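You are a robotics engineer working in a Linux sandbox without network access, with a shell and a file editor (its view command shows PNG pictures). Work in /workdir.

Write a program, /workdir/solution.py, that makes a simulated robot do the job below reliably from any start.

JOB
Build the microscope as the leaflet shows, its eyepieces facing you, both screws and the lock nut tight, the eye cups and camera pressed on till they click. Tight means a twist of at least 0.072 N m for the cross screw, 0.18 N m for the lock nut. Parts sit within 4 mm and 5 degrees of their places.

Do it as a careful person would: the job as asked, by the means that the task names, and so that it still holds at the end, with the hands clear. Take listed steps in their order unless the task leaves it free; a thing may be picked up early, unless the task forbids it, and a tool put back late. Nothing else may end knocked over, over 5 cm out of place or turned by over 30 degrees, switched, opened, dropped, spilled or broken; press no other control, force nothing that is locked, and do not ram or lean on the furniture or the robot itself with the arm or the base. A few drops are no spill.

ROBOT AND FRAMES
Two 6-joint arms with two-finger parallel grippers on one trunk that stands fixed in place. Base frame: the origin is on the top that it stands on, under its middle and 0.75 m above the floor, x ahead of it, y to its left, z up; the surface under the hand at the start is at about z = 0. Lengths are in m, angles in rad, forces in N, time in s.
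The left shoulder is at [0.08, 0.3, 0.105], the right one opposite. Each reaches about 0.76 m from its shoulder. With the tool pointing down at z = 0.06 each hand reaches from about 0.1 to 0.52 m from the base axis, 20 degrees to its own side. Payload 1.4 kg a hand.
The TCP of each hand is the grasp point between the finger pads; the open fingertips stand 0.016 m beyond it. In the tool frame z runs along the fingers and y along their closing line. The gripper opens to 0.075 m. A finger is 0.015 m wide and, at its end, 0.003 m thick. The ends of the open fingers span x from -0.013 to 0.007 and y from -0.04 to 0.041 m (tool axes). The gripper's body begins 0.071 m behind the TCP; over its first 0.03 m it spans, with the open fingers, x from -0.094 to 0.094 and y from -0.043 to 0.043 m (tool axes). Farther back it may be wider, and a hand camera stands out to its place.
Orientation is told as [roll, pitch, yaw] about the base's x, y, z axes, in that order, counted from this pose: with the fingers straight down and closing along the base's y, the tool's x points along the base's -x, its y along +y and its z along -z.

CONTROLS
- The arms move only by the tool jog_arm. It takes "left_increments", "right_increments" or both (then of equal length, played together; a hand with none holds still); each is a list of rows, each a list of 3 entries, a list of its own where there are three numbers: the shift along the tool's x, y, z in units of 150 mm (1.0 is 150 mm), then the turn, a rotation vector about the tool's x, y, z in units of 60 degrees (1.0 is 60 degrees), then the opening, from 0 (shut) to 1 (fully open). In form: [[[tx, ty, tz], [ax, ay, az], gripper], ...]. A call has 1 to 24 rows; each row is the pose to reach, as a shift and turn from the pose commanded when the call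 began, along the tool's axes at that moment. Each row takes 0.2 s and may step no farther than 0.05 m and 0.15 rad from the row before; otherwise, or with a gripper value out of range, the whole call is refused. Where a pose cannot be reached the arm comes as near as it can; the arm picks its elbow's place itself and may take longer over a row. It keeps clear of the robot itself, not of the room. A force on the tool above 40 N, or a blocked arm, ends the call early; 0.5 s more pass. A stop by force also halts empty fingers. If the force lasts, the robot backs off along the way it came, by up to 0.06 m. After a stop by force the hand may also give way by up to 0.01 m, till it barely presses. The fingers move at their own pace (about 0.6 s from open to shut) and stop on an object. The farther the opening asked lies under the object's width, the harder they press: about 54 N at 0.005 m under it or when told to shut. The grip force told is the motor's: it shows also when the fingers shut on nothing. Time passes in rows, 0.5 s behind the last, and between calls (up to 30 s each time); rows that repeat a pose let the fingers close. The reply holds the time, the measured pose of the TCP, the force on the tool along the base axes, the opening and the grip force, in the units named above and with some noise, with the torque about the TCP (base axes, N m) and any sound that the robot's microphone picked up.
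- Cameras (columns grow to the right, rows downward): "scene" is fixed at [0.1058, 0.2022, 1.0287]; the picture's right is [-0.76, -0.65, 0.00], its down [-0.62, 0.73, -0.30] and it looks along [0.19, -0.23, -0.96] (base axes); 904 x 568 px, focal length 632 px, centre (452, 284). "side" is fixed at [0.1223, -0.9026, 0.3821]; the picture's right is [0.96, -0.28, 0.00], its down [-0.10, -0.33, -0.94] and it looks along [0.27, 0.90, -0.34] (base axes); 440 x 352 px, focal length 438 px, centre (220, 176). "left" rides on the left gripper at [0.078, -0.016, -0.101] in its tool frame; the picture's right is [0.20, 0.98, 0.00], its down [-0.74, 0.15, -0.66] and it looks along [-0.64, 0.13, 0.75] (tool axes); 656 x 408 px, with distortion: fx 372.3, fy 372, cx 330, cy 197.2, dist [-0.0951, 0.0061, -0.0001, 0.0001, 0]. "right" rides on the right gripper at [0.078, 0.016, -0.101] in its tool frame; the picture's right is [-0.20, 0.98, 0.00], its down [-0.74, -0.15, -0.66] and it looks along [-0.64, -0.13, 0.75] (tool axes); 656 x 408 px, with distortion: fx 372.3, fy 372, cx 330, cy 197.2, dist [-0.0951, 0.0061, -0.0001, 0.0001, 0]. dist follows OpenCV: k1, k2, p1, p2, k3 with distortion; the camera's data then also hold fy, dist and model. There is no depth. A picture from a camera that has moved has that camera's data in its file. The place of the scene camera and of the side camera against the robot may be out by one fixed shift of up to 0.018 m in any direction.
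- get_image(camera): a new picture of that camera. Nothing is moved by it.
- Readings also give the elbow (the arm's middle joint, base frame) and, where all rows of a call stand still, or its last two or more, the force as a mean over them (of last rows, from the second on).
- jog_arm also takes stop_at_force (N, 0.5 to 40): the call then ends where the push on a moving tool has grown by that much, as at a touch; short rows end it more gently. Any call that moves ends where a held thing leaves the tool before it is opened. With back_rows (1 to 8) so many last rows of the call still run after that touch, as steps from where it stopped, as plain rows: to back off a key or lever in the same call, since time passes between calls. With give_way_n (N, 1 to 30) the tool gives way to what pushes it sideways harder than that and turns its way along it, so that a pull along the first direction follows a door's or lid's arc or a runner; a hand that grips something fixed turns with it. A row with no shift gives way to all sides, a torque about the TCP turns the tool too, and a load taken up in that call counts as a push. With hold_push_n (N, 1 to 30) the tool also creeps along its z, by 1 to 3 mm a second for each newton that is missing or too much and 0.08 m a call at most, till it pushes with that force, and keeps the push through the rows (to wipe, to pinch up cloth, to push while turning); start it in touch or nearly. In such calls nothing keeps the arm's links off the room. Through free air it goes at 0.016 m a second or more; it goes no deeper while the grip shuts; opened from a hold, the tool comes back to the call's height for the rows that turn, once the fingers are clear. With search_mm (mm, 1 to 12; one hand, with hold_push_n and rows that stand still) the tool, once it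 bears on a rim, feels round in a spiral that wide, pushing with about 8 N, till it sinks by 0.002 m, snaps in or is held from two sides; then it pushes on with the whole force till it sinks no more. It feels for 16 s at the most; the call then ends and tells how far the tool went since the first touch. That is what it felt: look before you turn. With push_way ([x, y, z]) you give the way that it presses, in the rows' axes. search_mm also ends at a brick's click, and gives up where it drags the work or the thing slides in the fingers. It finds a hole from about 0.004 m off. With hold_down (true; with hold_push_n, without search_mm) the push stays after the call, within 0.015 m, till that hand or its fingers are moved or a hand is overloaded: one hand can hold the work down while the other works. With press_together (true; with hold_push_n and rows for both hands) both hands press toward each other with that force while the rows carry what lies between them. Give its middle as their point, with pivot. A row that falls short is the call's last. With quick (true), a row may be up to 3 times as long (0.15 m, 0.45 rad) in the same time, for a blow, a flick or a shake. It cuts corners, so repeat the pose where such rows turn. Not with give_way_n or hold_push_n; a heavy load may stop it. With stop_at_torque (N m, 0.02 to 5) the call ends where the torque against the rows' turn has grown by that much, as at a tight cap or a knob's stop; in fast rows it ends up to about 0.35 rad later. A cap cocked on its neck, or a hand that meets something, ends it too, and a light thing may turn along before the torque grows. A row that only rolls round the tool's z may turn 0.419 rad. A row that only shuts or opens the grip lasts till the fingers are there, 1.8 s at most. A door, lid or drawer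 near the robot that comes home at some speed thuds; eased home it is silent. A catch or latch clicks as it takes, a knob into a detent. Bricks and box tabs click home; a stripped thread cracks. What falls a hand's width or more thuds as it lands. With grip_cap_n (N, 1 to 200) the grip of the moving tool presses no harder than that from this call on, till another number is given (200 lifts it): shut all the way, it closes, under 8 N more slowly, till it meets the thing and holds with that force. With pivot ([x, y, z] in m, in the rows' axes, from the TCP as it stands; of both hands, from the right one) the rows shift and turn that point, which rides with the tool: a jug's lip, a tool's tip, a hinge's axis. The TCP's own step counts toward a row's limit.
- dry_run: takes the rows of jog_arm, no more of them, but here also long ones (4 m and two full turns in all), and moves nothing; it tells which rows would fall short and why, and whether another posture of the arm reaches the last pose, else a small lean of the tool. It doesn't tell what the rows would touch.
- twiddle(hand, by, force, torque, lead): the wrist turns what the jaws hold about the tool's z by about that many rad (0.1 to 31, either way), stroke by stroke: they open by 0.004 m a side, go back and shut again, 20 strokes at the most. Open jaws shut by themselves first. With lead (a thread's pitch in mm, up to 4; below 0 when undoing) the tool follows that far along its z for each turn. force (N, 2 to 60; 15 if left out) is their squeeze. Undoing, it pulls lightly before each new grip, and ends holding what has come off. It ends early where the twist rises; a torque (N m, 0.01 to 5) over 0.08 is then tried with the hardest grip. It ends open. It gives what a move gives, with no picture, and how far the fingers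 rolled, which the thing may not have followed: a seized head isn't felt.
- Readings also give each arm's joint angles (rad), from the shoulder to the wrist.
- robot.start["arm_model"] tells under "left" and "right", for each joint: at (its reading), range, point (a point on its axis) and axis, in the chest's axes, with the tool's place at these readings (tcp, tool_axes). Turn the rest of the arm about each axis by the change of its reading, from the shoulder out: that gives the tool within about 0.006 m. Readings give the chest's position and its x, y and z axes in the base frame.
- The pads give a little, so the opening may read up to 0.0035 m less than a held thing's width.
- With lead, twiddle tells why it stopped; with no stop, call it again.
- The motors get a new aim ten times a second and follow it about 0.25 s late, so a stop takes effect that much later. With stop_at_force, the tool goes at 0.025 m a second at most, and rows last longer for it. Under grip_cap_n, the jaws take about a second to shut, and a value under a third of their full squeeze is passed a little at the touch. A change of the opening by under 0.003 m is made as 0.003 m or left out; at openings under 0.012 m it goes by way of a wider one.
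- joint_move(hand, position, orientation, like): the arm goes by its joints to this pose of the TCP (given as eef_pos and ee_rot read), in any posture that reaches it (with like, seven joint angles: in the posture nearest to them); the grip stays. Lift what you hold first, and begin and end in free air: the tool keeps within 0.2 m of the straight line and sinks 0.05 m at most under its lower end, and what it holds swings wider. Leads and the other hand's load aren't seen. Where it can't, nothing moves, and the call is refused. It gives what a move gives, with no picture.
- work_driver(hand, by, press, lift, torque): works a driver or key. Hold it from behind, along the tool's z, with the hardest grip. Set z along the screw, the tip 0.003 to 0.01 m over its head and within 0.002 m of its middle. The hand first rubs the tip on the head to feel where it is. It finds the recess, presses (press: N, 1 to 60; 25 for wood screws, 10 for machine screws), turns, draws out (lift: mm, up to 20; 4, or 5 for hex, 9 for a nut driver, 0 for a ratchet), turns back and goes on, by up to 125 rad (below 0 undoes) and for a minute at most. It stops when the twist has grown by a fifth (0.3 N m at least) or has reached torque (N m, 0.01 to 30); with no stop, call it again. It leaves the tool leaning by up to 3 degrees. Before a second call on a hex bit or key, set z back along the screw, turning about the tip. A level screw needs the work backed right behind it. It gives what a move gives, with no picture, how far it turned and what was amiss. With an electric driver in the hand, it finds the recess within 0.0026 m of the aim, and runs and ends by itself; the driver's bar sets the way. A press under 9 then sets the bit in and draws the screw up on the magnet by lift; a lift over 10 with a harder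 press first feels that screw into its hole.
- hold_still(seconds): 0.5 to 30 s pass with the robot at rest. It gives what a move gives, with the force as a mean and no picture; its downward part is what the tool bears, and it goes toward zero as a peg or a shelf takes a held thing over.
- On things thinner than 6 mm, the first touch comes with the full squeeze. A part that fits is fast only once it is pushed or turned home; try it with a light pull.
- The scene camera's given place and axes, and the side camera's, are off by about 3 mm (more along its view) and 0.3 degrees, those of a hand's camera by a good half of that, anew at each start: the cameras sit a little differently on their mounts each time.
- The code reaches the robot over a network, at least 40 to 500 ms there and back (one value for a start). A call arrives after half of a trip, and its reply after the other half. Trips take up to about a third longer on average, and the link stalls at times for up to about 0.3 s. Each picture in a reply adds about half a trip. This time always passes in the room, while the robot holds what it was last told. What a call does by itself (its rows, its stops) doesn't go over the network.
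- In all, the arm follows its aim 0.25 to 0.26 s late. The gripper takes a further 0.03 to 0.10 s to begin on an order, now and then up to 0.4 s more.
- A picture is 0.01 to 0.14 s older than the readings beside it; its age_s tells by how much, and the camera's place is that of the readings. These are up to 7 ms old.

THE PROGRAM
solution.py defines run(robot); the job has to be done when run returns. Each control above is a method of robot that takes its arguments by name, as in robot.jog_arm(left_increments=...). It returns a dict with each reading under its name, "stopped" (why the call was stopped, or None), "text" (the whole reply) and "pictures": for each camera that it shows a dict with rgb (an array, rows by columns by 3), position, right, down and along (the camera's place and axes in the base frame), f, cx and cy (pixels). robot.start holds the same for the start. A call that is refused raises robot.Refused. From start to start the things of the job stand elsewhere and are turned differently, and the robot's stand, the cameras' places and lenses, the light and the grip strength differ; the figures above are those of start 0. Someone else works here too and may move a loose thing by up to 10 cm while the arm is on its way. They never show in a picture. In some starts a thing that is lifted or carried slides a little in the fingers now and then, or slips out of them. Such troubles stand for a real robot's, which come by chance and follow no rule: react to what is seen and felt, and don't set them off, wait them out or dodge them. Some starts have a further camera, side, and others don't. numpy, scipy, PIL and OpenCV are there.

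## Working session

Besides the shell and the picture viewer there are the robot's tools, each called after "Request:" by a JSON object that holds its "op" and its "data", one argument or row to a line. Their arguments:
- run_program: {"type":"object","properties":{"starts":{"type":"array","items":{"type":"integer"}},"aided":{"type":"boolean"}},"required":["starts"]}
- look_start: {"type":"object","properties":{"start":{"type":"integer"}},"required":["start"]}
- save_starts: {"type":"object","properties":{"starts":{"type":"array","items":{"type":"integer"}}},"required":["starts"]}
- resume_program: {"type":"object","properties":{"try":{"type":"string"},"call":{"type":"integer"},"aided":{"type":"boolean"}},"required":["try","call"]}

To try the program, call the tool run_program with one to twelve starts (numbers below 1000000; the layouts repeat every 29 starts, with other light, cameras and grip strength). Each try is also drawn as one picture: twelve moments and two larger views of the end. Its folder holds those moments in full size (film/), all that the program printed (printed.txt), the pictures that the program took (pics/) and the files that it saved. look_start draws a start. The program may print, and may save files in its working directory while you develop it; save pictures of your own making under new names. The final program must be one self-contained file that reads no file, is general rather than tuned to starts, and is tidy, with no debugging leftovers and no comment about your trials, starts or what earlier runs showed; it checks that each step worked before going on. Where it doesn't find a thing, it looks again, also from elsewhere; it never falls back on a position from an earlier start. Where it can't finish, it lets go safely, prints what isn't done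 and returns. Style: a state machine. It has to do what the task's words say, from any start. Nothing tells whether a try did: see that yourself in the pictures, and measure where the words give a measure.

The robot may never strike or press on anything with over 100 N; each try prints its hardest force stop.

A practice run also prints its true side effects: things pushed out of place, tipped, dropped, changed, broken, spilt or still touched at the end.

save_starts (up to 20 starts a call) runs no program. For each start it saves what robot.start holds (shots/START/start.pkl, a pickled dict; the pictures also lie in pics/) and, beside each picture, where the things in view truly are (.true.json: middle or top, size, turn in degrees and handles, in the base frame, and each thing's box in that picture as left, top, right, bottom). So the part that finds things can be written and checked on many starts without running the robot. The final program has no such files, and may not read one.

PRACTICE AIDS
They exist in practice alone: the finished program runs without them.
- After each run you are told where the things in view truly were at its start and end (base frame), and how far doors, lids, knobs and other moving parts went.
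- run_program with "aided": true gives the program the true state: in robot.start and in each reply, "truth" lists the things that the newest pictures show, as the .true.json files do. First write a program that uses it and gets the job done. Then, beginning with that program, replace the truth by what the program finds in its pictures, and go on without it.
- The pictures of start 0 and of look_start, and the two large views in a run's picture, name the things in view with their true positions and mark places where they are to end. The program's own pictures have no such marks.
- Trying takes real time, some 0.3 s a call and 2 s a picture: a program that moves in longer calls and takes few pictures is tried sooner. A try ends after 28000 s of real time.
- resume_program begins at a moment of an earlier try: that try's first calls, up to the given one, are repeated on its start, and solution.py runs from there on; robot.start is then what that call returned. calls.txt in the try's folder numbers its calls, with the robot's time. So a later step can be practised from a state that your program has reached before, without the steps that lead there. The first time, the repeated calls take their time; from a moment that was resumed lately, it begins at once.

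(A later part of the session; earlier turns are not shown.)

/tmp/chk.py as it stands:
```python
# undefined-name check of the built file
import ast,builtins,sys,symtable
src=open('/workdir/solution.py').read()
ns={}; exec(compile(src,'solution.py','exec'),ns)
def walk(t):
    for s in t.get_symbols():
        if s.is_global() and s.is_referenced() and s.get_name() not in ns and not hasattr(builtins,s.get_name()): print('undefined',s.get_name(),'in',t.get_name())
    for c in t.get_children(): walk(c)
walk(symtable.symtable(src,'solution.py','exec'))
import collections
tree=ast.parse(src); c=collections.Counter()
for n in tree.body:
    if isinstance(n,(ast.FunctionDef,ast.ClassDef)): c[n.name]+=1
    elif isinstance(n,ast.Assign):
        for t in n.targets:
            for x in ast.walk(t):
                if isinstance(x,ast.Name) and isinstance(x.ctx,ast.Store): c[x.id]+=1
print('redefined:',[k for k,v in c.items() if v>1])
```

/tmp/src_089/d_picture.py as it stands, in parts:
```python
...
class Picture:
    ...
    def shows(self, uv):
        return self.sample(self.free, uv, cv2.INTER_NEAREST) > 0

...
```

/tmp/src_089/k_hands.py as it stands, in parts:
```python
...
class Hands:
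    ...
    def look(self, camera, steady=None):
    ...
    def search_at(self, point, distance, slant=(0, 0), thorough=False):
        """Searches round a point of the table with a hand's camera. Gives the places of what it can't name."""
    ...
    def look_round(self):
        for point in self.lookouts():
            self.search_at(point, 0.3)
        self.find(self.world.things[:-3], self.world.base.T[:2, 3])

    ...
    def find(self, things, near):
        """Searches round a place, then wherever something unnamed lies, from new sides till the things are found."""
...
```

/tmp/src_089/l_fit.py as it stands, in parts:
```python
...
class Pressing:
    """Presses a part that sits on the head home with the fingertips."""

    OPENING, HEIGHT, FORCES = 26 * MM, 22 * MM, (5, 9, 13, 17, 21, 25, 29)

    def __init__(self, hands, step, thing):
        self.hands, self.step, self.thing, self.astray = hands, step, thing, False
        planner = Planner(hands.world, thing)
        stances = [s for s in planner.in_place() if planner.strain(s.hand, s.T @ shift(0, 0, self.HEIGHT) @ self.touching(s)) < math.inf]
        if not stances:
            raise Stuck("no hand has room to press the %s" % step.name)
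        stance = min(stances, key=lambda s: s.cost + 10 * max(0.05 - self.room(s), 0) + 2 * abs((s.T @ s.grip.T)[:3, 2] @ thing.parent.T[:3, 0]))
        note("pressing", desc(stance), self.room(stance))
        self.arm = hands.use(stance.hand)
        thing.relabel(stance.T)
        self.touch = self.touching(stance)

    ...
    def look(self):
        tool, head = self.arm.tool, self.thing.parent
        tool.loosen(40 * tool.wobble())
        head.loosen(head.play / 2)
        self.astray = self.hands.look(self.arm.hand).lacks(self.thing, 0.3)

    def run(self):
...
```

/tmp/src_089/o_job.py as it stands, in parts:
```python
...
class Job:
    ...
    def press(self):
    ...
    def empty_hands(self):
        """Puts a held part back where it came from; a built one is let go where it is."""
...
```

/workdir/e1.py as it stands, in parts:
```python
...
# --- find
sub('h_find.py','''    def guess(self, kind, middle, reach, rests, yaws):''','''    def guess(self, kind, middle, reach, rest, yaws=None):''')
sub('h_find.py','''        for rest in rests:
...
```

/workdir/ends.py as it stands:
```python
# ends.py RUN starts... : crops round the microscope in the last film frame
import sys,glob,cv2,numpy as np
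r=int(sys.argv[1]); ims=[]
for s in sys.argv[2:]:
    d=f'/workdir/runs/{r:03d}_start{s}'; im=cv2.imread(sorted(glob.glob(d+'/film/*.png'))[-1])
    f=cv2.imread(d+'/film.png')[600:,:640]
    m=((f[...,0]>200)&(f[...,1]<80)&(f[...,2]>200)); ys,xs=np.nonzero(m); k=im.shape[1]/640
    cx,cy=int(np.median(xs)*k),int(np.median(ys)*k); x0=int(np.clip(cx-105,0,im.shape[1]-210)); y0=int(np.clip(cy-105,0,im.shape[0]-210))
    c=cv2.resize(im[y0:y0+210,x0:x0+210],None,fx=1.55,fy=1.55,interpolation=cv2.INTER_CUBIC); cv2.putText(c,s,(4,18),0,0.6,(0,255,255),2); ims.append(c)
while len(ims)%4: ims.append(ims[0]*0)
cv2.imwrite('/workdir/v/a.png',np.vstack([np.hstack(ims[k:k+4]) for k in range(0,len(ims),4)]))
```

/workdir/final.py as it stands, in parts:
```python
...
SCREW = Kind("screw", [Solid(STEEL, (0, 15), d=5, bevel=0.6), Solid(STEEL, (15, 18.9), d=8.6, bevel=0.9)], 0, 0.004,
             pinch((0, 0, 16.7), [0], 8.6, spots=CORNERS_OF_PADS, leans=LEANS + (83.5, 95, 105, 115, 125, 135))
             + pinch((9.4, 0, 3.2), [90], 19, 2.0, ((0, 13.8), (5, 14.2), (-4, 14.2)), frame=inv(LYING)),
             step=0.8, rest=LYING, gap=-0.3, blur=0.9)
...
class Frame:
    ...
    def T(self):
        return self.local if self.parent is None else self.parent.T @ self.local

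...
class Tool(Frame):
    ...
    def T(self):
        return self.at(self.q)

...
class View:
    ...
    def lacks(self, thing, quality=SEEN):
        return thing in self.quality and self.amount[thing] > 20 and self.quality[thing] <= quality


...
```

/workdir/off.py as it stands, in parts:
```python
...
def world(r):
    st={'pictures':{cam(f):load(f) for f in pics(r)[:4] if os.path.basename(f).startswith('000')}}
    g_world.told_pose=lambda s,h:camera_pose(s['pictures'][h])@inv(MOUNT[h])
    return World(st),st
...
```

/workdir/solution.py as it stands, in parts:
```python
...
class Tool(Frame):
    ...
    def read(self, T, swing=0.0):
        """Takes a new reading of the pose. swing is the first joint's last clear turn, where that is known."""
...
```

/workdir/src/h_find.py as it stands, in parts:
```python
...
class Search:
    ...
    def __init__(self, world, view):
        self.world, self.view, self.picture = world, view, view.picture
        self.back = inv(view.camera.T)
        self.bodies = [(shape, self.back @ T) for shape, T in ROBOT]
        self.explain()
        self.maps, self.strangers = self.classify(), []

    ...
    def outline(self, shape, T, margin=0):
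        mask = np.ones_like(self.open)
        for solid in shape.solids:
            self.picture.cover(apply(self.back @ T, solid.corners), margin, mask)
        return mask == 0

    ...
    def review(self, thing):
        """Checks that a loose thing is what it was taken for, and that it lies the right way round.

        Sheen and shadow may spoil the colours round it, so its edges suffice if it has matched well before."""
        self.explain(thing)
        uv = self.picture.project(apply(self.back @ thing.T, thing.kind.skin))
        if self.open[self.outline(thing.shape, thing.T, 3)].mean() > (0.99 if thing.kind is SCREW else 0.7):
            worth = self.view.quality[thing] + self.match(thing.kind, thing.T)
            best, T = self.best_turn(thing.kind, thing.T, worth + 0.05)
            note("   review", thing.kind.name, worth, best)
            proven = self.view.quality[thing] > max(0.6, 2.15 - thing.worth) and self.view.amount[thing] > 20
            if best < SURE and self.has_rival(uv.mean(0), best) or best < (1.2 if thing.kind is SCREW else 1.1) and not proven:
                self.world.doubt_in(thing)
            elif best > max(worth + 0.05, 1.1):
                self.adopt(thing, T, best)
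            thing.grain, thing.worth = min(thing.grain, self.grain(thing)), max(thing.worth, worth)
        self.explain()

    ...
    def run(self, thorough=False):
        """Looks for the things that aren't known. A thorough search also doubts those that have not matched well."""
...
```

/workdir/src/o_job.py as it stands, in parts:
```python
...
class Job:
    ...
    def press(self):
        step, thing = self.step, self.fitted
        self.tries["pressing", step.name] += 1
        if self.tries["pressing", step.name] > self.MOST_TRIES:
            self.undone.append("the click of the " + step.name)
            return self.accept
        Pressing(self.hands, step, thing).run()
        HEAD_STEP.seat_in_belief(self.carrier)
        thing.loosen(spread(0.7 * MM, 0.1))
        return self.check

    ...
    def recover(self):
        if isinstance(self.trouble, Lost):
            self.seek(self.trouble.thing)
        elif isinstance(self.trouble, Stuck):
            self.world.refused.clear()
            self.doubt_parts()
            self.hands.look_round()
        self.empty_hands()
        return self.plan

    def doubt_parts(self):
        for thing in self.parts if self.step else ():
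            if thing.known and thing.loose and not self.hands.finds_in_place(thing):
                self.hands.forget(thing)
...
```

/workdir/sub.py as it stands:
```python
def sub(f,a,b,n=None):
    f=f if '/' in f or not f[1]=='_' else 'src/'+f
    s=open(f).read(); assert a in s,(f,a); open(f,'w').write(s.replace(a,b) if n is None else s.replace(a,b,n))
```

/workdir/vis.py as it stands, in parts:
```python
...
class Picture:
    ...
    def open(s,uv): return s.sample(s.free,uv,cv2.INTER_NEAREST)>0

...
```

```bash
cd /workdir && sed -n 1,182p src/o_job.py; grep -n "def doubt_in" -A14 src/g_world.py; grep -n "def search_at" -A25 src/k_hands.py; cat t112.py
```

```text
from n_base import *
# ---------------------------------------------------------------------------------------------
# The job, as a state machine. Each state is a method that gives the next one.

SHADING_STEP, HEAD_STEP = (next(step for step in STEPS if step.kind is kind) for kind in (LAMP, HEAD))


class Job:
    MOST_TROUBLES, MOST_ERRANDS, MOST_TRIES = 12, 25, 4

    def __init__(self, robot):
        self.robot, self.hands = robot, Hands(robot)
        self.world = self.hands.world
        self.built, self.tries, self.undone = {"base": self.world.base}, collections.Counter(), []
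        self.errand = self.trouble = None
        self.troubles = self.errands = 0
        self.state = self.survey

    @property
    def step(self):
        return next((step for step in STEPS if step.name not in self.built), None)

    @property
    def carrier(self):
        return self.built[self.step.carrier]

    @property
    def parts(self):
        """The things that may serve for the step in hand."""
        return [thing for thing in self.world.things if thing.kind is self.step.kind and thing not in self.built.values()]

    @property
    def fitted(self):
        """The part that has been put in its place but not yet accepted."""
        return next((thing for thing in self.parts if thing.known and thing.parent is self.carrier), None)

    @property
    def askew(self):
        """The first step whose part may have spun out of line."""
        for step in STEPS:
            thing = self.built.get(step.name)
            if step.spins and thing and self.tries["straightening", step.name] < self.MOST_TRIES:
                if abs(step.offset(thing)[5]) + math.sqrt(thing.doubt(thing.parent)[5, 5]) > 3 * DEG:
                    return step
        return None

    @property
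    def missed(self):
        """A part that may have been moved or knocked off, as pictures have lacked it."""
        tops = [t for t in self.built.values() if t.kind in (CLIP, CUP, CAMERA) and self.tries["verifying", t] < 1]
        return next((thing for thing in self.world.movable() + tops if thing.misses > 1 and thing.known), None)

    def step_of(self, thing):
        return next((step for step in STEPS if thing and self.built.get(step.name) is thing), None)

    def run(self):
        while self.state:
            try:
                self.state = self.state()
            except (Trouble, self.robot.Refused) as trouble:
                note("TROUBLE", trouble)
                self.trouble, self.troubles = trouble, self.troubles + getattr(trouble, "weight", 1)
                self.state = self.recover if self.troubles < self.MOST_TROUBLES else self.give_up
            checkpoint(self)

    def survey(self):
        self.hands.survey()
        return self.plan

    def plan(self):
        world, step = self.world, self.step
        self.need([world.base])
        if self.missed:
            return self.verify
        if step is FACING_STEP and not self.fitted and world.askance() and self.errands < self.MOST_ERRANDS:
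            return self.face
        if self.askew:
            return self.straighten
        if step is None:
            return self.finish
        if self.fitted:
            return self.check
        return self.stage if step.kind in (COLUMN, LONG, BARREL) else self.fetch

    def verify(self):
        """Looks for a missed part. A built one counts as come off only if it turns up on the table."""
        thing, step = self.missed, self.step_of(self.missed)
        self.tries["verifying", thing] += 1
        if step is None:
            if not self.hands.finds_in_place(thing):
                raise Lost(thing)
        elif not self.hands.finds_in_seat(thing, step, self.built[step.carrier]):
            if self.hands.finds_on_table(thing, step, self.built[step.carrier]):
                del self.built[step.name]
        thing.misses = 0
        return self.plan

    def stage(self):
        """Before the microscope grows, brings in the parts that would be out of reach in their turn."""
        for thing in sorted(self.world.movable(), key=lambda thing: self.tries["staging", thing]):
            if thing not in self.parts and self.tries["staging", thing] < 3 * self.MOST_TRIES and not stays_in_reach(self.world, thing):
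                self.errand = rescue(self.world, thing)
                self.tries["staging", thing] += 1 if self.errand else self.MOST_TRIES
                note("errand staging", thing.kind.name, self.errand and (self.errand.thing.kind.name, desc(self.errand.pick), desc(self.errand.goal), self.errand.goal.T[:2, 3]))
                if self.errand:
                    return self.take
                self.hands.search_at(0.75 * thing.T[:3, 3] + 0.25 * ROOT["right"], 0.26)
                return self.plan
        return self.fetch

    def fetch(self):
        self.need(self.parts)
        errand = (self.step.thread and self.tries["clearing"] < self.MOST_TRIES
                  and Turning(self.hands, self.step, self.carrier, self.parts[0]).clearing())
        self.tries["clearing"] += bool(errand)
        self.tries["fetching"] += 1
        return self.start(errand or Fetching(self.world, self.step, self.carrier).errand(self.tries["fetching"] < self.MOST_TRIES))

    def need(self, things):
        if not any(thing.known for thing in things):
            self.hands.find(things[:1], things[0].T[:2, 3])
            if not things[0].known:
                raise Stuck("no %s is found" % things[0].kind.name)

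    def start(self, errand):
        self.errand, self.errands = errand, self.errands + 1
        if errand is None or self.errands > self.MOST_ERRANDS:
            raise Stuck("there is no way to get at the %s" % self.step.name)
        note("errand", self.step.name, errand.thing.kind.name, errand.fits, desc(errand.pick), desc(errand.goal), errand.goal.T[:2, 3])
        return self.take

    def face(self):
        """Turns the base to face the robot, once the parts round it are cleared away."""
        facing = Facing(self.hands, self.built["column"])
        errand = facing.clearing()
        if errand:
            return self.start(errand)
        self.errands += 1
        facing.stroke()
        if self.world.askance():
            return self.plan
        self.errands = self.troubles = 0
        self.tries["facing"] += 1
        return self.face if self.world.askance(8) and self.tries["facing"] < 3 else self.plan

    def take(self):
        if self.errand.pick.grip.pull is not None:
            self.hands.draw_in(self.errand.thing, self.errand.pick)
            return self.plan
        self.hands.pick(self.errand.thing, self.errand.pick)
        return self.fit if self.errand.fits else self.set_down

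    def set_down(self):
        self.hands.put(self.errand.goal)
        return self.plan

    def fit(self):
        fitting = Fitting(self.hands, self.step, self.carrier, self.errand.goal)
        self.tries["fetching"] = 0
        fitting.insert()
        fitting.let_go()
        self.trouble = None
        return self.check

    def check(self):
        """Looks whether the part sits in its place. One that doesn't is taken off and fitted anew."""
        step, thing = self.step, self.fitted
        self.hands.examine(thing, step)
        if self.askew:
            return self.straighten
        if not step.is_home(thing, self.world.clicked):
            thing.loosen(loosely(thing.shape, 1 * MM, np.array([2, 2, 0.1])))
            self.hands.examine(thing, step, 2)
        if not step.is_home(thing, self.world.clicked):
            thing.rise = (self.carrier.T @ step.seat)[:3, 2] * (max(step.depth - step.offset(thing)[2], 0) + HOVER)
            thing.attach(None)
            raise Trouble("the %s is not home" % step.name)
        if step.clicks and not self.world.clicked:
            return self.press
        return self.turn if step.thread else self.accept

    def press(self):
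173:    def doubt_in(self, thing):
174-        """Gives up a thing's place. It will take a better match to find it there again."""
175-        thing.known = False
176-        self.mirages.append((thing.kind, thing.T[:3, 3]))
177-
178-    def mistakes(self, kind, T):
179-        """How often a kind has been given up at about this place."""
180-        return sum(other is kind and norm(place - T[:3, 3]) < 0.02 for other, place in self.mirages)
181-
182-    def may_lie_on_base(self, thing):
183-        """Whether a missing thing is of a kind that has been lost above the table."""
184-        return not thing.known and thing.kind in self.dropped
185-
186-    def doubtful(self):
187-        return [thing for thing in self.movable() if thing.worth < SURE]
80:    def search_at(self, point, distance, slant=(0, 0), thorough=False):
81-        """Searches round a point of the table with a hand's camera. Gives the places of what it can't name."""
82-        floor, sight = self.world.unknown_height(), unit(np.r_[slant, -1.0])
83-        for hand in HANDS if point[1] < 0.08 else HANDS[::-1]:
84-            q = self.viewpoint(hand, np.r_[point[:2], 0], distance + np.arange(4) * 0.05, lambda ray: angle_between(ray, sight), floor)
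85-            if q is not None:
86-                self.use(hand).travel(q, FULL, floor)
87-                return self.search(hand, thorough)
88-        return []
89-
90-    def survey(self):
91-        """Looks over the whole table."""
92-        for camera in ("scene", *HANDS):
93-            search = Search(self.world, self.world.follow(self.world.view(self.robot.start["pictures"][camera], camera)))
94-            search.run()
95-        for hand, arm in self.arms.items():
96-            arm.play(joint_rows(hand, arm.tool.q, arm.tool.q - (0, 0.4, 0, 0, 0, 0)))
97-            self.park(hand)
98-        self.search("scene")
99-        self.find([self.world.base], np.array([0.35, -0.3]))
100-        self.look_round()
101-
102-    def look_round(self):
103-        for point in self.lookouts():
104-            self.search_at(point, 0.3)
105-        self.find(self.world.things[:-3], self.world.base.T[:2, 3])
from off import *
import h_find
def nt(*a):
    s=' '.join(map(fmt,a))
    if 'base' in s: print(s[:150])
h_find.note=g_world.note=nt
r=sys.argv[1]; w,st=world(r)
fs=pics(r); order=[f for c in ('scene',*HANDS) for f in fs[:4] if cam(f)==c and '/000_' in f]+[f for f in fs if '/000_' not in f][:int(sys.argv[2])]
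for f in order:
    if '/000_' not in f:
        for h in HANDS:
            if h!=cam(f): w.tools[h].read(forward(h,PARK[h]))
    v=w.follow(feed(w,f)); s=Search(w,v); s.run(); b=w.base
    if b.known and b in v.quality:
        s.explain(b); fits=[s.fit(BASE,b.T@rz(a),1*MM,.5).solve() for a in (0,math.pi)]
        print(os.path.basename(f),'yaw %.0f grain %.2f/%.2f worth %.2f amount %.0f'%(yaw_of(b.T)/DEG,s.grain(b)*1e3,b.grain*1e3,b.worth,v.amount[b]),'q',*['%.2f'%x.quality for x in fits],'open %.2f'%(s.open[s.outline(b.shape,b.T,3)].mean()))
```

```bash
cd /workdir && grep -n "def follow" -A48 src/g_world.py; grep -n "    def look(" -A16 src/k_hands.py; cat runs/089_start120/calls.txt | sed -n 1,3p; grep -n "click" runs/089_start12[0-3]/calls.txt | head
```

```text
303:    def follow(self, view, steady=None):
304-        """Fits the known things to a view, the plainest first. Two like parts that turn out to be in one place are one."""
305-        back = inv(view.camera.T)
306-        view.amount = {t: 0.0 for t in self.known() if view.picture.may_show(apply(back @ t.T, t.shape.centre), t.shape.radius)}
307-        amounts = {t: self.fit(view, t).amount * (3 if t.kind is BASE else 1) for t in view.amount if t.kind is not LEAFLET}
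308-        for thing in sorted(amounts, key=lambda t: -amounts[t]):
309-            self.observe(view, thing, thing is steady)
310-        for a, b in itertools.combinations(sorted(self.movable(), key=lambda t: -t.worth), 2):
311-            b.known &= a.kind is not b.kind or norm(apply(a.T - b.T, a.shape.centre)) > 0.4 * a.shape.radius
312-        return view
17:    def look(self, camera, steady=None):
18-        reply = self.robot.get_image(camera=camera)
19-        data = reply["pictures"][camera]
20-        self.world.listen(reply)
21-        if camera in self.arms:
22-            self.arms[camera].read_picture(data)
23-        view = self.world.follow(self.world.view(data, camera), steady)
24-        for thing in self.world.built():
25-            if thing.spins and view.lacks(thing):
26-                self.world.seek(view, thing, [thing.local @ rz(a * DEG) for a in (-6, 6, -14, 14, -24, 24, -36, 36)], thing.spin())
27-        return view
28-
29-    def look_at_load(self, arm, steady=False):
30-        """Looks at the held thing, which may have slid or swung between the pads. A soft one is out of shape and never matches well."""
31-        thing, spot, soft = arm.held, arm.grasp.spot, arm.grasp.squash > 0
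32-        view, size = self.look(arm.hand, thing if steady or soft else None), min(thing.shape.radius, 0.035)
33-        if view.quality.get(thing, 1.0) < (0.33 if soft else SEEN if steady else 0.55) and thing.kind is not SCREW:
1 11.7 s jog_arm
2 15.2 s jog_arm
3 17.2 s jog_arm
```

```bash
cd /workdir && grep -n "    def observe" -A40 src/g_world.py; cat t113.py | head -40
```

```text
258:    def observe(self, view, thing, steady=False):
259-        """Fits a thing to a view and corrects the belief by it. A steady thing is sought farther off only if it isn't seen."""
260-        best, tool = self.fit(view, thing), view.camera.parent
261-        view.amount[thing] = best.amount
262-        if best.amount < 6:
263-            return
264-        may_stray = best.amount > (60 if thing is self.base else 15) and not isinstance(thing.parent, Thing)
265-        if best.solve().quality < (SEEN if steady else 0.7) and may_stray:
266-            wide = self.fit(view, thing, thing.nudged()).solve()
267-            moves = best.edges.jacobian(view.picture, best.guess) @ (wide.x - best.x)
268-            if wide.quality > max(best.quality + 0.15, 0.7 if steady else 0.55) and np.abs(moves).max() > 2.5:
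269-                note("  nudged", thing.kind.name, best.quality, wide.quality, wide.x)
270-                thing.loosen(thing.nudged())
271-                if tool and not any(view.shows(t) and t.parent is not tool for t in view.quality):
272-                    tool.loosen(6 * tool.wobble())
273-                best = wide
274-        view.quality[thing] = best.quality if best.misfit < 40 else 0.0
275-        thing.misses += best.amount > 40 and best.quality < 0.25
276-        if view.shows(thing):
277-            thing.misses = 0
278-            self.belief.observe(thing.against(view.camera)[1], *best.information())
279-
280-    def seek(self, view, thing, poses, doubt):
281-        """Tries a thing that is seen badly, together with what rides on it, at other poses against its parent.
282-
283-        A pose doesn't count as better just for hiding the edges that match badly."""
284-        local, group = thing.local, [thing] + [t for t in view.amount if t.parent is thing]
285-        carried = [adjoint(inv(t.T) @ thing.T) for t in group]
286-        share = (thing.doubt(thing.parent) + doubt) @ np.linalg.pinv(thing.doubt(view.camera) + doubt)
287-        now = view.support(thing)
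288-        found, enough = [(max(0.55, now + 0.15), None)], sum(view.amount.get(t, 0.0) for t in group) / 2
289-        for thing.local in poses:
290-            fits = [self.fit(view, t, A @ doubt @ A.T) for t, A in zip(group, carried)]
291-            seen = [fit.solve() for fit in fits if fit.amount > 15]
292-            if seen and sum(fit.amount for fit in seen) > (enough if now > 0.3 else min(enough, 40)):
293-                quality = np.average([fit.quality for fit in seen], weights=[fit.amount for fit in seen])
294-                found.append((quality, thing.local @ nudge(share @ fits[0].x) if fits[0] in seen else thing.local))
295-        quality, T = max(found, key=lambda f: f[0])
296-        thing.local = local if T is None else T
297-        note("  sought", thing.kind.name, now, max([f[0] for f in found[1:]], default=0), twist(inv(local) @ thing.local))
298-        if T is not None:
from off import *
r=sys.argv[1]; x,y,yaw=map(float,sys.argv[2:5]); w,st=world(r); fs=pics(r)
w.base.put(shift(x,y,0)@rz(yaw*DEG),1*MM,.5); built={'base':w.base}
for s,t in zip(STEPS,w.things[1:]):
    s.place(t,built[s.carrier]); s.seat_in_belief(t); built[s.name]=t
w.tools['left'].read(forward('left',PARK['left']))
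c=built['camera']; tool=w.tools['right']
for a in sys.argv[5:]:
    k=int(a.rstrip('pwo')); v=feed(w,fs[k],FULL if 'o' in a else 26*MM)
    if 'p' in a: tool.loosen(40*tool.wobble()); c.parent.loosen(c.parent.play/2)
    if 'w' in a:
        for i in range(3):
            tool.loosen(200*tool.wobble()); w.follow(v)
    T0=inv(v.camera.T)@c.T; w.follow(v); print(a,brief(v),'| moved',fmt(twist(inv(T0)@inv(v.camera.T)@c.T)),'off',fmt(STEPS[-1].offset(c)),'room %.2f'%joint_room(tool.q),fmt(tool.q.round(2)[None]))
    if 'p' in a:
        back=inv(v.camera.T); vis=[t for t in v.amount]; im=dv.draw(v.picture,[(t.shape,back@t.T) for t in vis],2,ks=range(len(vis)),g=0.7); ims=globals().get('ims',[])+[im[:420,350:1000]]
        for m in (1,4,16):
            f=w.fit(v,c,m*c.nudged()).solve(); print('   wide',m,'%.2f %.0f'%(f.quality,f.misfit),fmt(f.x))
        print('   doubt',fmt(np.sqrt(np.diag(c.doubt(v.camera)))))
cv2.imwrite('v/a.png',np.hstack(ims))
```

```bash
cd /workdir && python3 - <<'E'
from sub import sub
sub('l_fit.py','''    """Presses a part that sits on the head home with the fingertips."""
''','''    """Presses a part that sits on the head home with the fingertips. A wary press ends where a picture lacks the part."""
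''')
sub('l_fit.py','''    def __init__(self, hands, step, thing):
        self.hands, self.step, self.thing, self.astray = hands, step, thing, False
''','''    def __init__(self, hands, step, thing, wary):
        self.hands, self.step, self.thing, self.wary, self.astray = hands, step, thing, wary, False
''')
sub('l_fit.py','''        self.astray = self.hands.look(self.arm.hand).lacks(self.thing, 0.3)
''','''        self.astray = self.hands.look(self.arm.hand).lacks(self.thing, 0.3) and self.wary
''')
sub('o_job.py','''    def press(self):
        step, thing''','''    def press(self):
        """Presses a part till it clicks. One that was still in place after a press was broken off is just hard to see from the hand."""
        step, thing''')
sub('o_job.py','''        Pressing(self.hands, step, thing).run()
''','''        pressing = Pressing(self.hands, step, thing, not self.tries["breaking off"])
        pressing.run()
        self.tries["breaking off"] += pressing.astray
''')
sub('o_job.py','''        self.tries["fetching"] = 0
''','''        self.tries["fetching"] = self.tries["breaking off"] = 0
''')
sub('h_find.py','''        if self.open[self.outline(thing.shape, thing.T, 3)].mean() > (0.99 if thing.kind is SCREW else 0.7):
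''','''        clear = self.open[self.outline(thing.shape, thing.T, 3)].mean() > (0.99 if thing.kind is SCREW else 0.7)
        if clear and self.picture.shows(uv).mean() > 0.6:
''')
sub('k_hands.py','''        self.find([self.world.base], np.array([0.35, -0.3]))
        self.look_round()
''','''        self.find([self.world.base], np.array([0.35, -0.3]))
        self.look_round()
        self.look_anew(self.world.base)

    def look_anew(self, thing):
        """Checks from above which way round a loose thing lies, whatever was seen of it before."""
        if thing.known:
            thing.grain = math.inf
            self.search_at(thing.T[:3, 3], 0.3)
''')
sub('o_job.py','''        self.empty_hands()
        return self.plan

    def doubt_parts''','''        self.empty_hands()
        if len(self.built) == 1 and self.troubles > 1:
            self.hands.look_anew(self.world.base)
        return self.plan

    def doubt_parts''')
E
grep -n "def shows" -A6 src/d_picture.py; grep -n "def loose\b\|def loose(" -A6 src/*.py; grep -n "def grain" -A6 src/h_find.py; grep -n "def adopt" -A16 src/h_find.py;  grep -n "def best_turn" -A14 src/h_find.py; time python3 t112.py 89_114 14
```

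```text
42:    def shows(self, uv):
43-        return self.sample(self.free, uv, cv2.INTER_NEAREST) > 0
44-
45-    def cover(self, points, margin, mask):
46-        """Clears the hull of these points (camera frame) in a mask."""
47-        points = points[points[:, 2] > 0.01]
48-        if len(points) > 2:
src/g_world.py:43:    def loose(self):
src/g_world.py-44-        return self.parent is None and not any(getattr(other, "parent", None) is self for other in self.belief.members)
src/g_world.py-45-
src/g_world.py-46-    @property
src/g_world.py-47-    def spins(self):
src/g_world.py-48-        return self.play[5, 5] > (2 * DEG) ** 2
src/g_world.py-49-
187:    def grain(self, thing):
188-        return norm(apply(self.back @ thing.T, thing.shape.centre)) / self.picture.f[0]
189-
190-    def review(self, thing):
191-        """Checks that a loose thing is what it was taken for, and that it lies the right way round.
192-
193-        Sheen and shadow may spoil the colours round it, so its edges suffice if it has matched well before."""
171:    def adopt(self, thing, T, worth):
172-        """Takes a thing to be at rest at about T, and lets this view place it."""
173-        rest = min((rest @ turn for rest in thing.rests for turn in thing.kind.turns), key=lambda rest: norm(rest[2, :3] - T[2, :3]))
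174-        level = turn_onto(T[:3, :3] @ rest[2, :3], UP) @ pose(R=T[:3, :3])
175-        middle = apply(T, thing.shape.centre)
176-        eye = self.view.camera.T[:3, 3]
177-        height = apply(rest, thing.shape.centre)[2]
178-        middle = eye + (middle - eye) * (height - eye[2]) / (middle[2] - eye[2])
179-        thing.put(pose(middle) @ level @ pose(-thing.shape.centre), 0.03, 20)
180-        camera = self.view.camera
181-        error = twist(inv(inv(camera.T) @ thing.T) @ self.back @ T)
182-        thing.measure(camera, error, loosely(thing.shape, 0.004 * norm(middle - eye), 2))
183-        self.world.observe(self.view, thing)
184-        thing.grain, thing.worth = self.grain(thing), worth
185-        self.explain()
186-
187-    def grain(self, thing):
163:    def best_turn(self, kind, T, worth):
164-        """The best of a pose and of those turned from it that may be taken for it."""
165-        turns = ((), (180,), (-20, 20, 70, 90, 110))[kind.folds] if abs(T[2, 2]) > 0.9 else range(20, 360, 20)
166-        for angles in ((-25, 0, 25, 155, 180, 205), (-12, 12, 168, 180, 192)) if kind is SCREW else (turns,):
167-            others = [self.confirm(kind, about(apply(T, kind.shape.centre), rz(angle * DEG)) @ T, 2 * MM, 6) for angle in angles]
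168-            worth, T = max([(worth, T)] + others, key=lambda option: option[0])
169-        return worth, T
170-
171-    def adopt(self, thing, T, worth):
172-        """Takes a thing to be at rest at about T, and lets this view place it."""
173-        rest = min((rest @ turn for rest in thing.rests for turn in thing.kind.turns), key=lambda rest: norm(rest[2, :3] - T[2, :3]))
174-        level = turn_onto(T[:3, :3] @ rest[2, :3], UP) @ pose(R=T[:3, :3])
175-        middle = apply(T, thing.shape.centre)
176-        eye = self.view.camera.T[:3, 3]
177-        height = apply(rest, thing.shape.centre)[2]
   patch [532 250] 179.7 1.62 base 1.62 column -1.00
000_scene.png yaw -92 grain 1.61/1.62 worth 1.74 amount 239 q 0.80 0.64 open 1.00
000_right.png yaw -92 grain 1.21/1.62 worth 1.74 amount 126 q 0.63 0.55 open 0.71
007_scene.png yaw -92 grain 1.62/1.62 worth 1.74 amount 240 q 0.81 0.64 open 1.00
016_right.png yaw -92 grain 1.22/1.62 worth 1.74 amount 301 q 0.84 0.46 open 0.94
019_right.png yaw -92 grain 0.83/1.62 worth 1.74 amount 270 q 0.90 0.66 open 0.67
   review base 1.817 1.867
021_right.png yaw -92 grain 0.89/0.89 worth 1.82 amount 376 q 0.90 0.52 open 0.86
027_left.png yaw -92 grain 0.68/0.89 worth 1.82 amount 34 q 0.98 0.98 open 0.89
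034_right.png yaw -92 grain 1.27/0.89 worth 1.82 amount 57 q 0.90 0.78 open 0.94
036_right.png yaw -92 grain 1.21/0.89 worth 1.82 amount 239 q 0.91 0.63 open 0.97
054_right.png yaw -92 grain 0.39/0.89 worth 1.82 amount 275 q 0.48 0.48 open 0.89
056_right.png yaw -92 grain 0.36/0.89 worth 1.82 amount 231 q 0.49 0.40 open 0.87
062_right.png yaw -92 grain 0.35/0.89 worth 1.82 amount 237 q 0.49 0.37 open 0.87
real	0m17.042s
user	0m17.005s
sys	0m0.304s
```

```bash
cd /workdir && python3 build.py -s && python3 /tmp/chk.py | tail -5; python3 -c "import ast;ast.parse(open('solution.py').read())"; cp solution.py /tmp/sol_090.py; rm -rf /tmp/src_090; cp -r src /tmp/src_090; diff /tmp/sol_089.py solution.py; python3 ends.py 89 112 113 115 116 117 118 119 121 122 123
```

```text
3654 lines; used once: [] ; long lines: 0 ; notes: 0 0
unused in transfer {'grips', 'spots'}
undefined n in top
undefined s in top
undefined lean in top
undefined roll in top
redefined: []
1590c1590,1591
<         if self.open[self.outline(thing.shape, thing.T, 3)].mean() > (0.99 if thing.kind is SCREW else 0.7):
---
>         clear = self.open[self.outline(thing.shape, thing.T, 3)].mean() > (0.99 if thing.kind is SCREW else 0.7)
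>         if clear and self.picture.shows(uv).mean() > 0.6:
2611a2613,2619
>         self.look_anew(self.world.base)
> 
>     def look_anew(self, thing):
>         """Checks from above which way round a loose thing lies, whatever was seen of it before."""
>         if thing.known:
>             thing.grain = math.inf
>             self.search_at(thing.T[:3, 3], 0.3)
3050c3058
<     """Presses a part that sits on the head home with the fingertips."""
---
>     """Presses a part that sits on the head home with the fingertips. A wary press ends where a picture lacks the part."""
3054,3055c3062,3063
<     def __init__(self, hands, step, thing):
<         self.hands, self.step, self.thing, self.astray = hands, step, thing, False
---
>     def __init__(self, hands, step, thing, wary):
>         self.hands, self.step, self.thing, self.wary, self.astray = hands, step, thing, wary, False
3084c3092
<         self.astray = self.hands.look(self.arm.hand).lacks(self.thing, 0.3)
---
>         self.astray = self.hands.look(self.arm.hand).lacks(self.thing, 0.3) and self.wary
3524c3532
<         self.tries["fetching"] = 0
---
>         self.tries["fetching"] = self.tries["breaking off"] = 0
3547a3556
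>         """Presses a part till it clicks. One that was still in place after a press was broken off is just hard to see from the hand."""
3553c3562,3564
<         Pressing(self.hands, step, thing).run()
---
>         pressing = Pressing(self.hands, step, thing, not self.tries["breaking off"])
>         pressing.run()
>         self.tries["breaking off"] += pressing.astray
3595a3607,3608
>         if len(self.built) == 1 and self.troubles > 1:
>             self.hands.look_anew(self.world.base)
```

View /workdir/v/a.png

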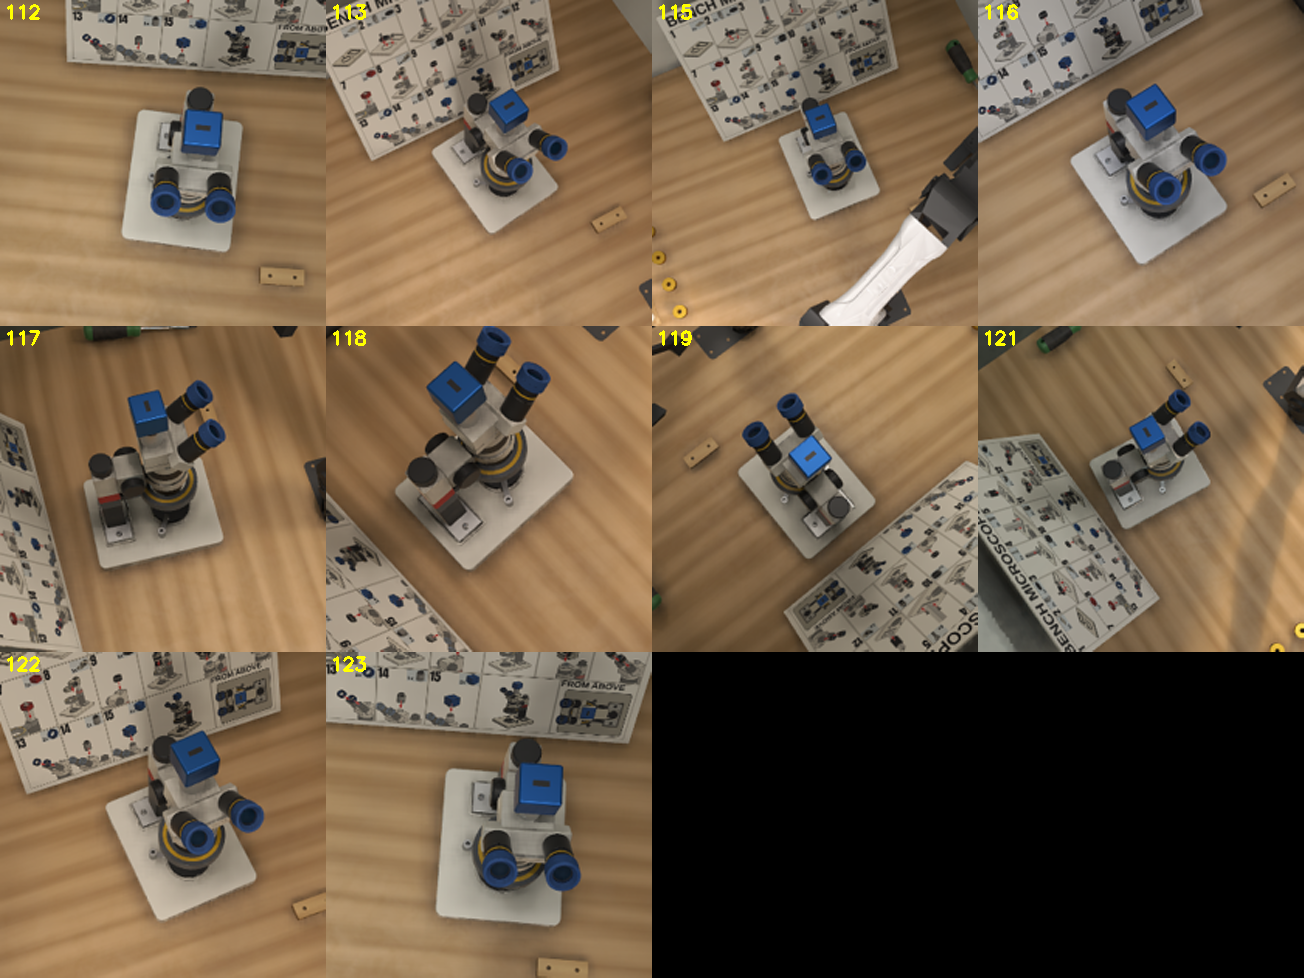

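```bash
cd /workdir && grep -n "def transfer" -B2 -A22 solution.py; grep -n -i "start 0\|trial\|earlier run\|debug\|TODO\|checkpoint\|open(" solution.py | head
```

```text
2157-                and min(shape.distance(apply(inv(X) @ T, self.kind.skin)).min() for shape, X in self.others) > gap)
2158-
2159:    def transfer(self, picks, spots, grips=None):
2160-        """An errand that sets the part down on a spot from where it can be taken in its turn, in one of each hand's given grips."""
2161-        future = Planner(self.world, self.thing, added=self.world.coming(self.kind), rest=self.rest)
2162-        grips = grips or dict.fromkeys(HANDS, table_grips(self.kind, 0, self.rest > 0))
2163-        for spot in spots[:120] if picks else ():
2164-            found = []
2165-            for T in future.rests(spot):
2166-                later = next((stance for hand in HANDS for stance in future.picks(hand, T, grips[hand], 1)), None)
2167-                puts = ((pick, self.stance(pick.hand, T, pick.grip.held, UP * HOVER)) for pick in picks if later)
2168-                pick, put = next((pair for pair in puts if pair[1]), (None, None))
2169-                if put:
2170-                    found.append(Errand(self.thing, pick, put, False, later.cost))
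2171-            if found:
2172-                return cheapest(found)[0]
2173-        return None
2174-
2175-
2176-class TightPlanner(Planner):
2177-    """Plans for a thing that no ordinary grip gets at, with little room to spare."""
2178-
2179-    BODY_GAP, ARRIVAL_GAP, LENIENCE = 1.5 * MM, 2 * MM, 5.5 * MM
2180-
2181-    @functools.cached_property
--
2224-        return min(room, 0.07) - min(norm(place - root) for root in ROOT.values())
2225-
2226:    def transfer(self, picks, spots, grips=None):
2227-        return next((Errand(self.thing, pick, pick, False) for pick in picks), None)
2228-
2229-
2230-class Errand:
2231-    """A thing to pick up, and the stance in which it is fitted or else set down."""
2232-
2233-    def __init__(self, thing, pick, goal, fits, cost=0.0):
2234-        self.thing, self.pick, self.goal, self.fits, self.cost = thing, pick, goal, fits, pick.cost + goal.cost + cost
2235-
2236-
2237-class Fetching:
2238-    """Chooses the next errand for a step: the fitting itself, a change of grip, or clearing something away."""
2239-
2240-    def __init__(self, world, step, carrier):
2241-        self.world, self.step, self.seat = world, step, carrier.T @ step.seat
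2242-        self.loose = world.movable()
2243-        self.planners = [Planner(world, thing) for thing in self.loose if thing.kind is step.kind]
2244-
2245-    def fittings(self, planner):
2246-        return cheapest(s for hand in HANDS for s in planner.fittings(hand, self.seat, self.step, table_grips(planner.kind)))
2247-
2248-    def direct(self, planner, fittings):
2855:    def lower_and_open(self):
```

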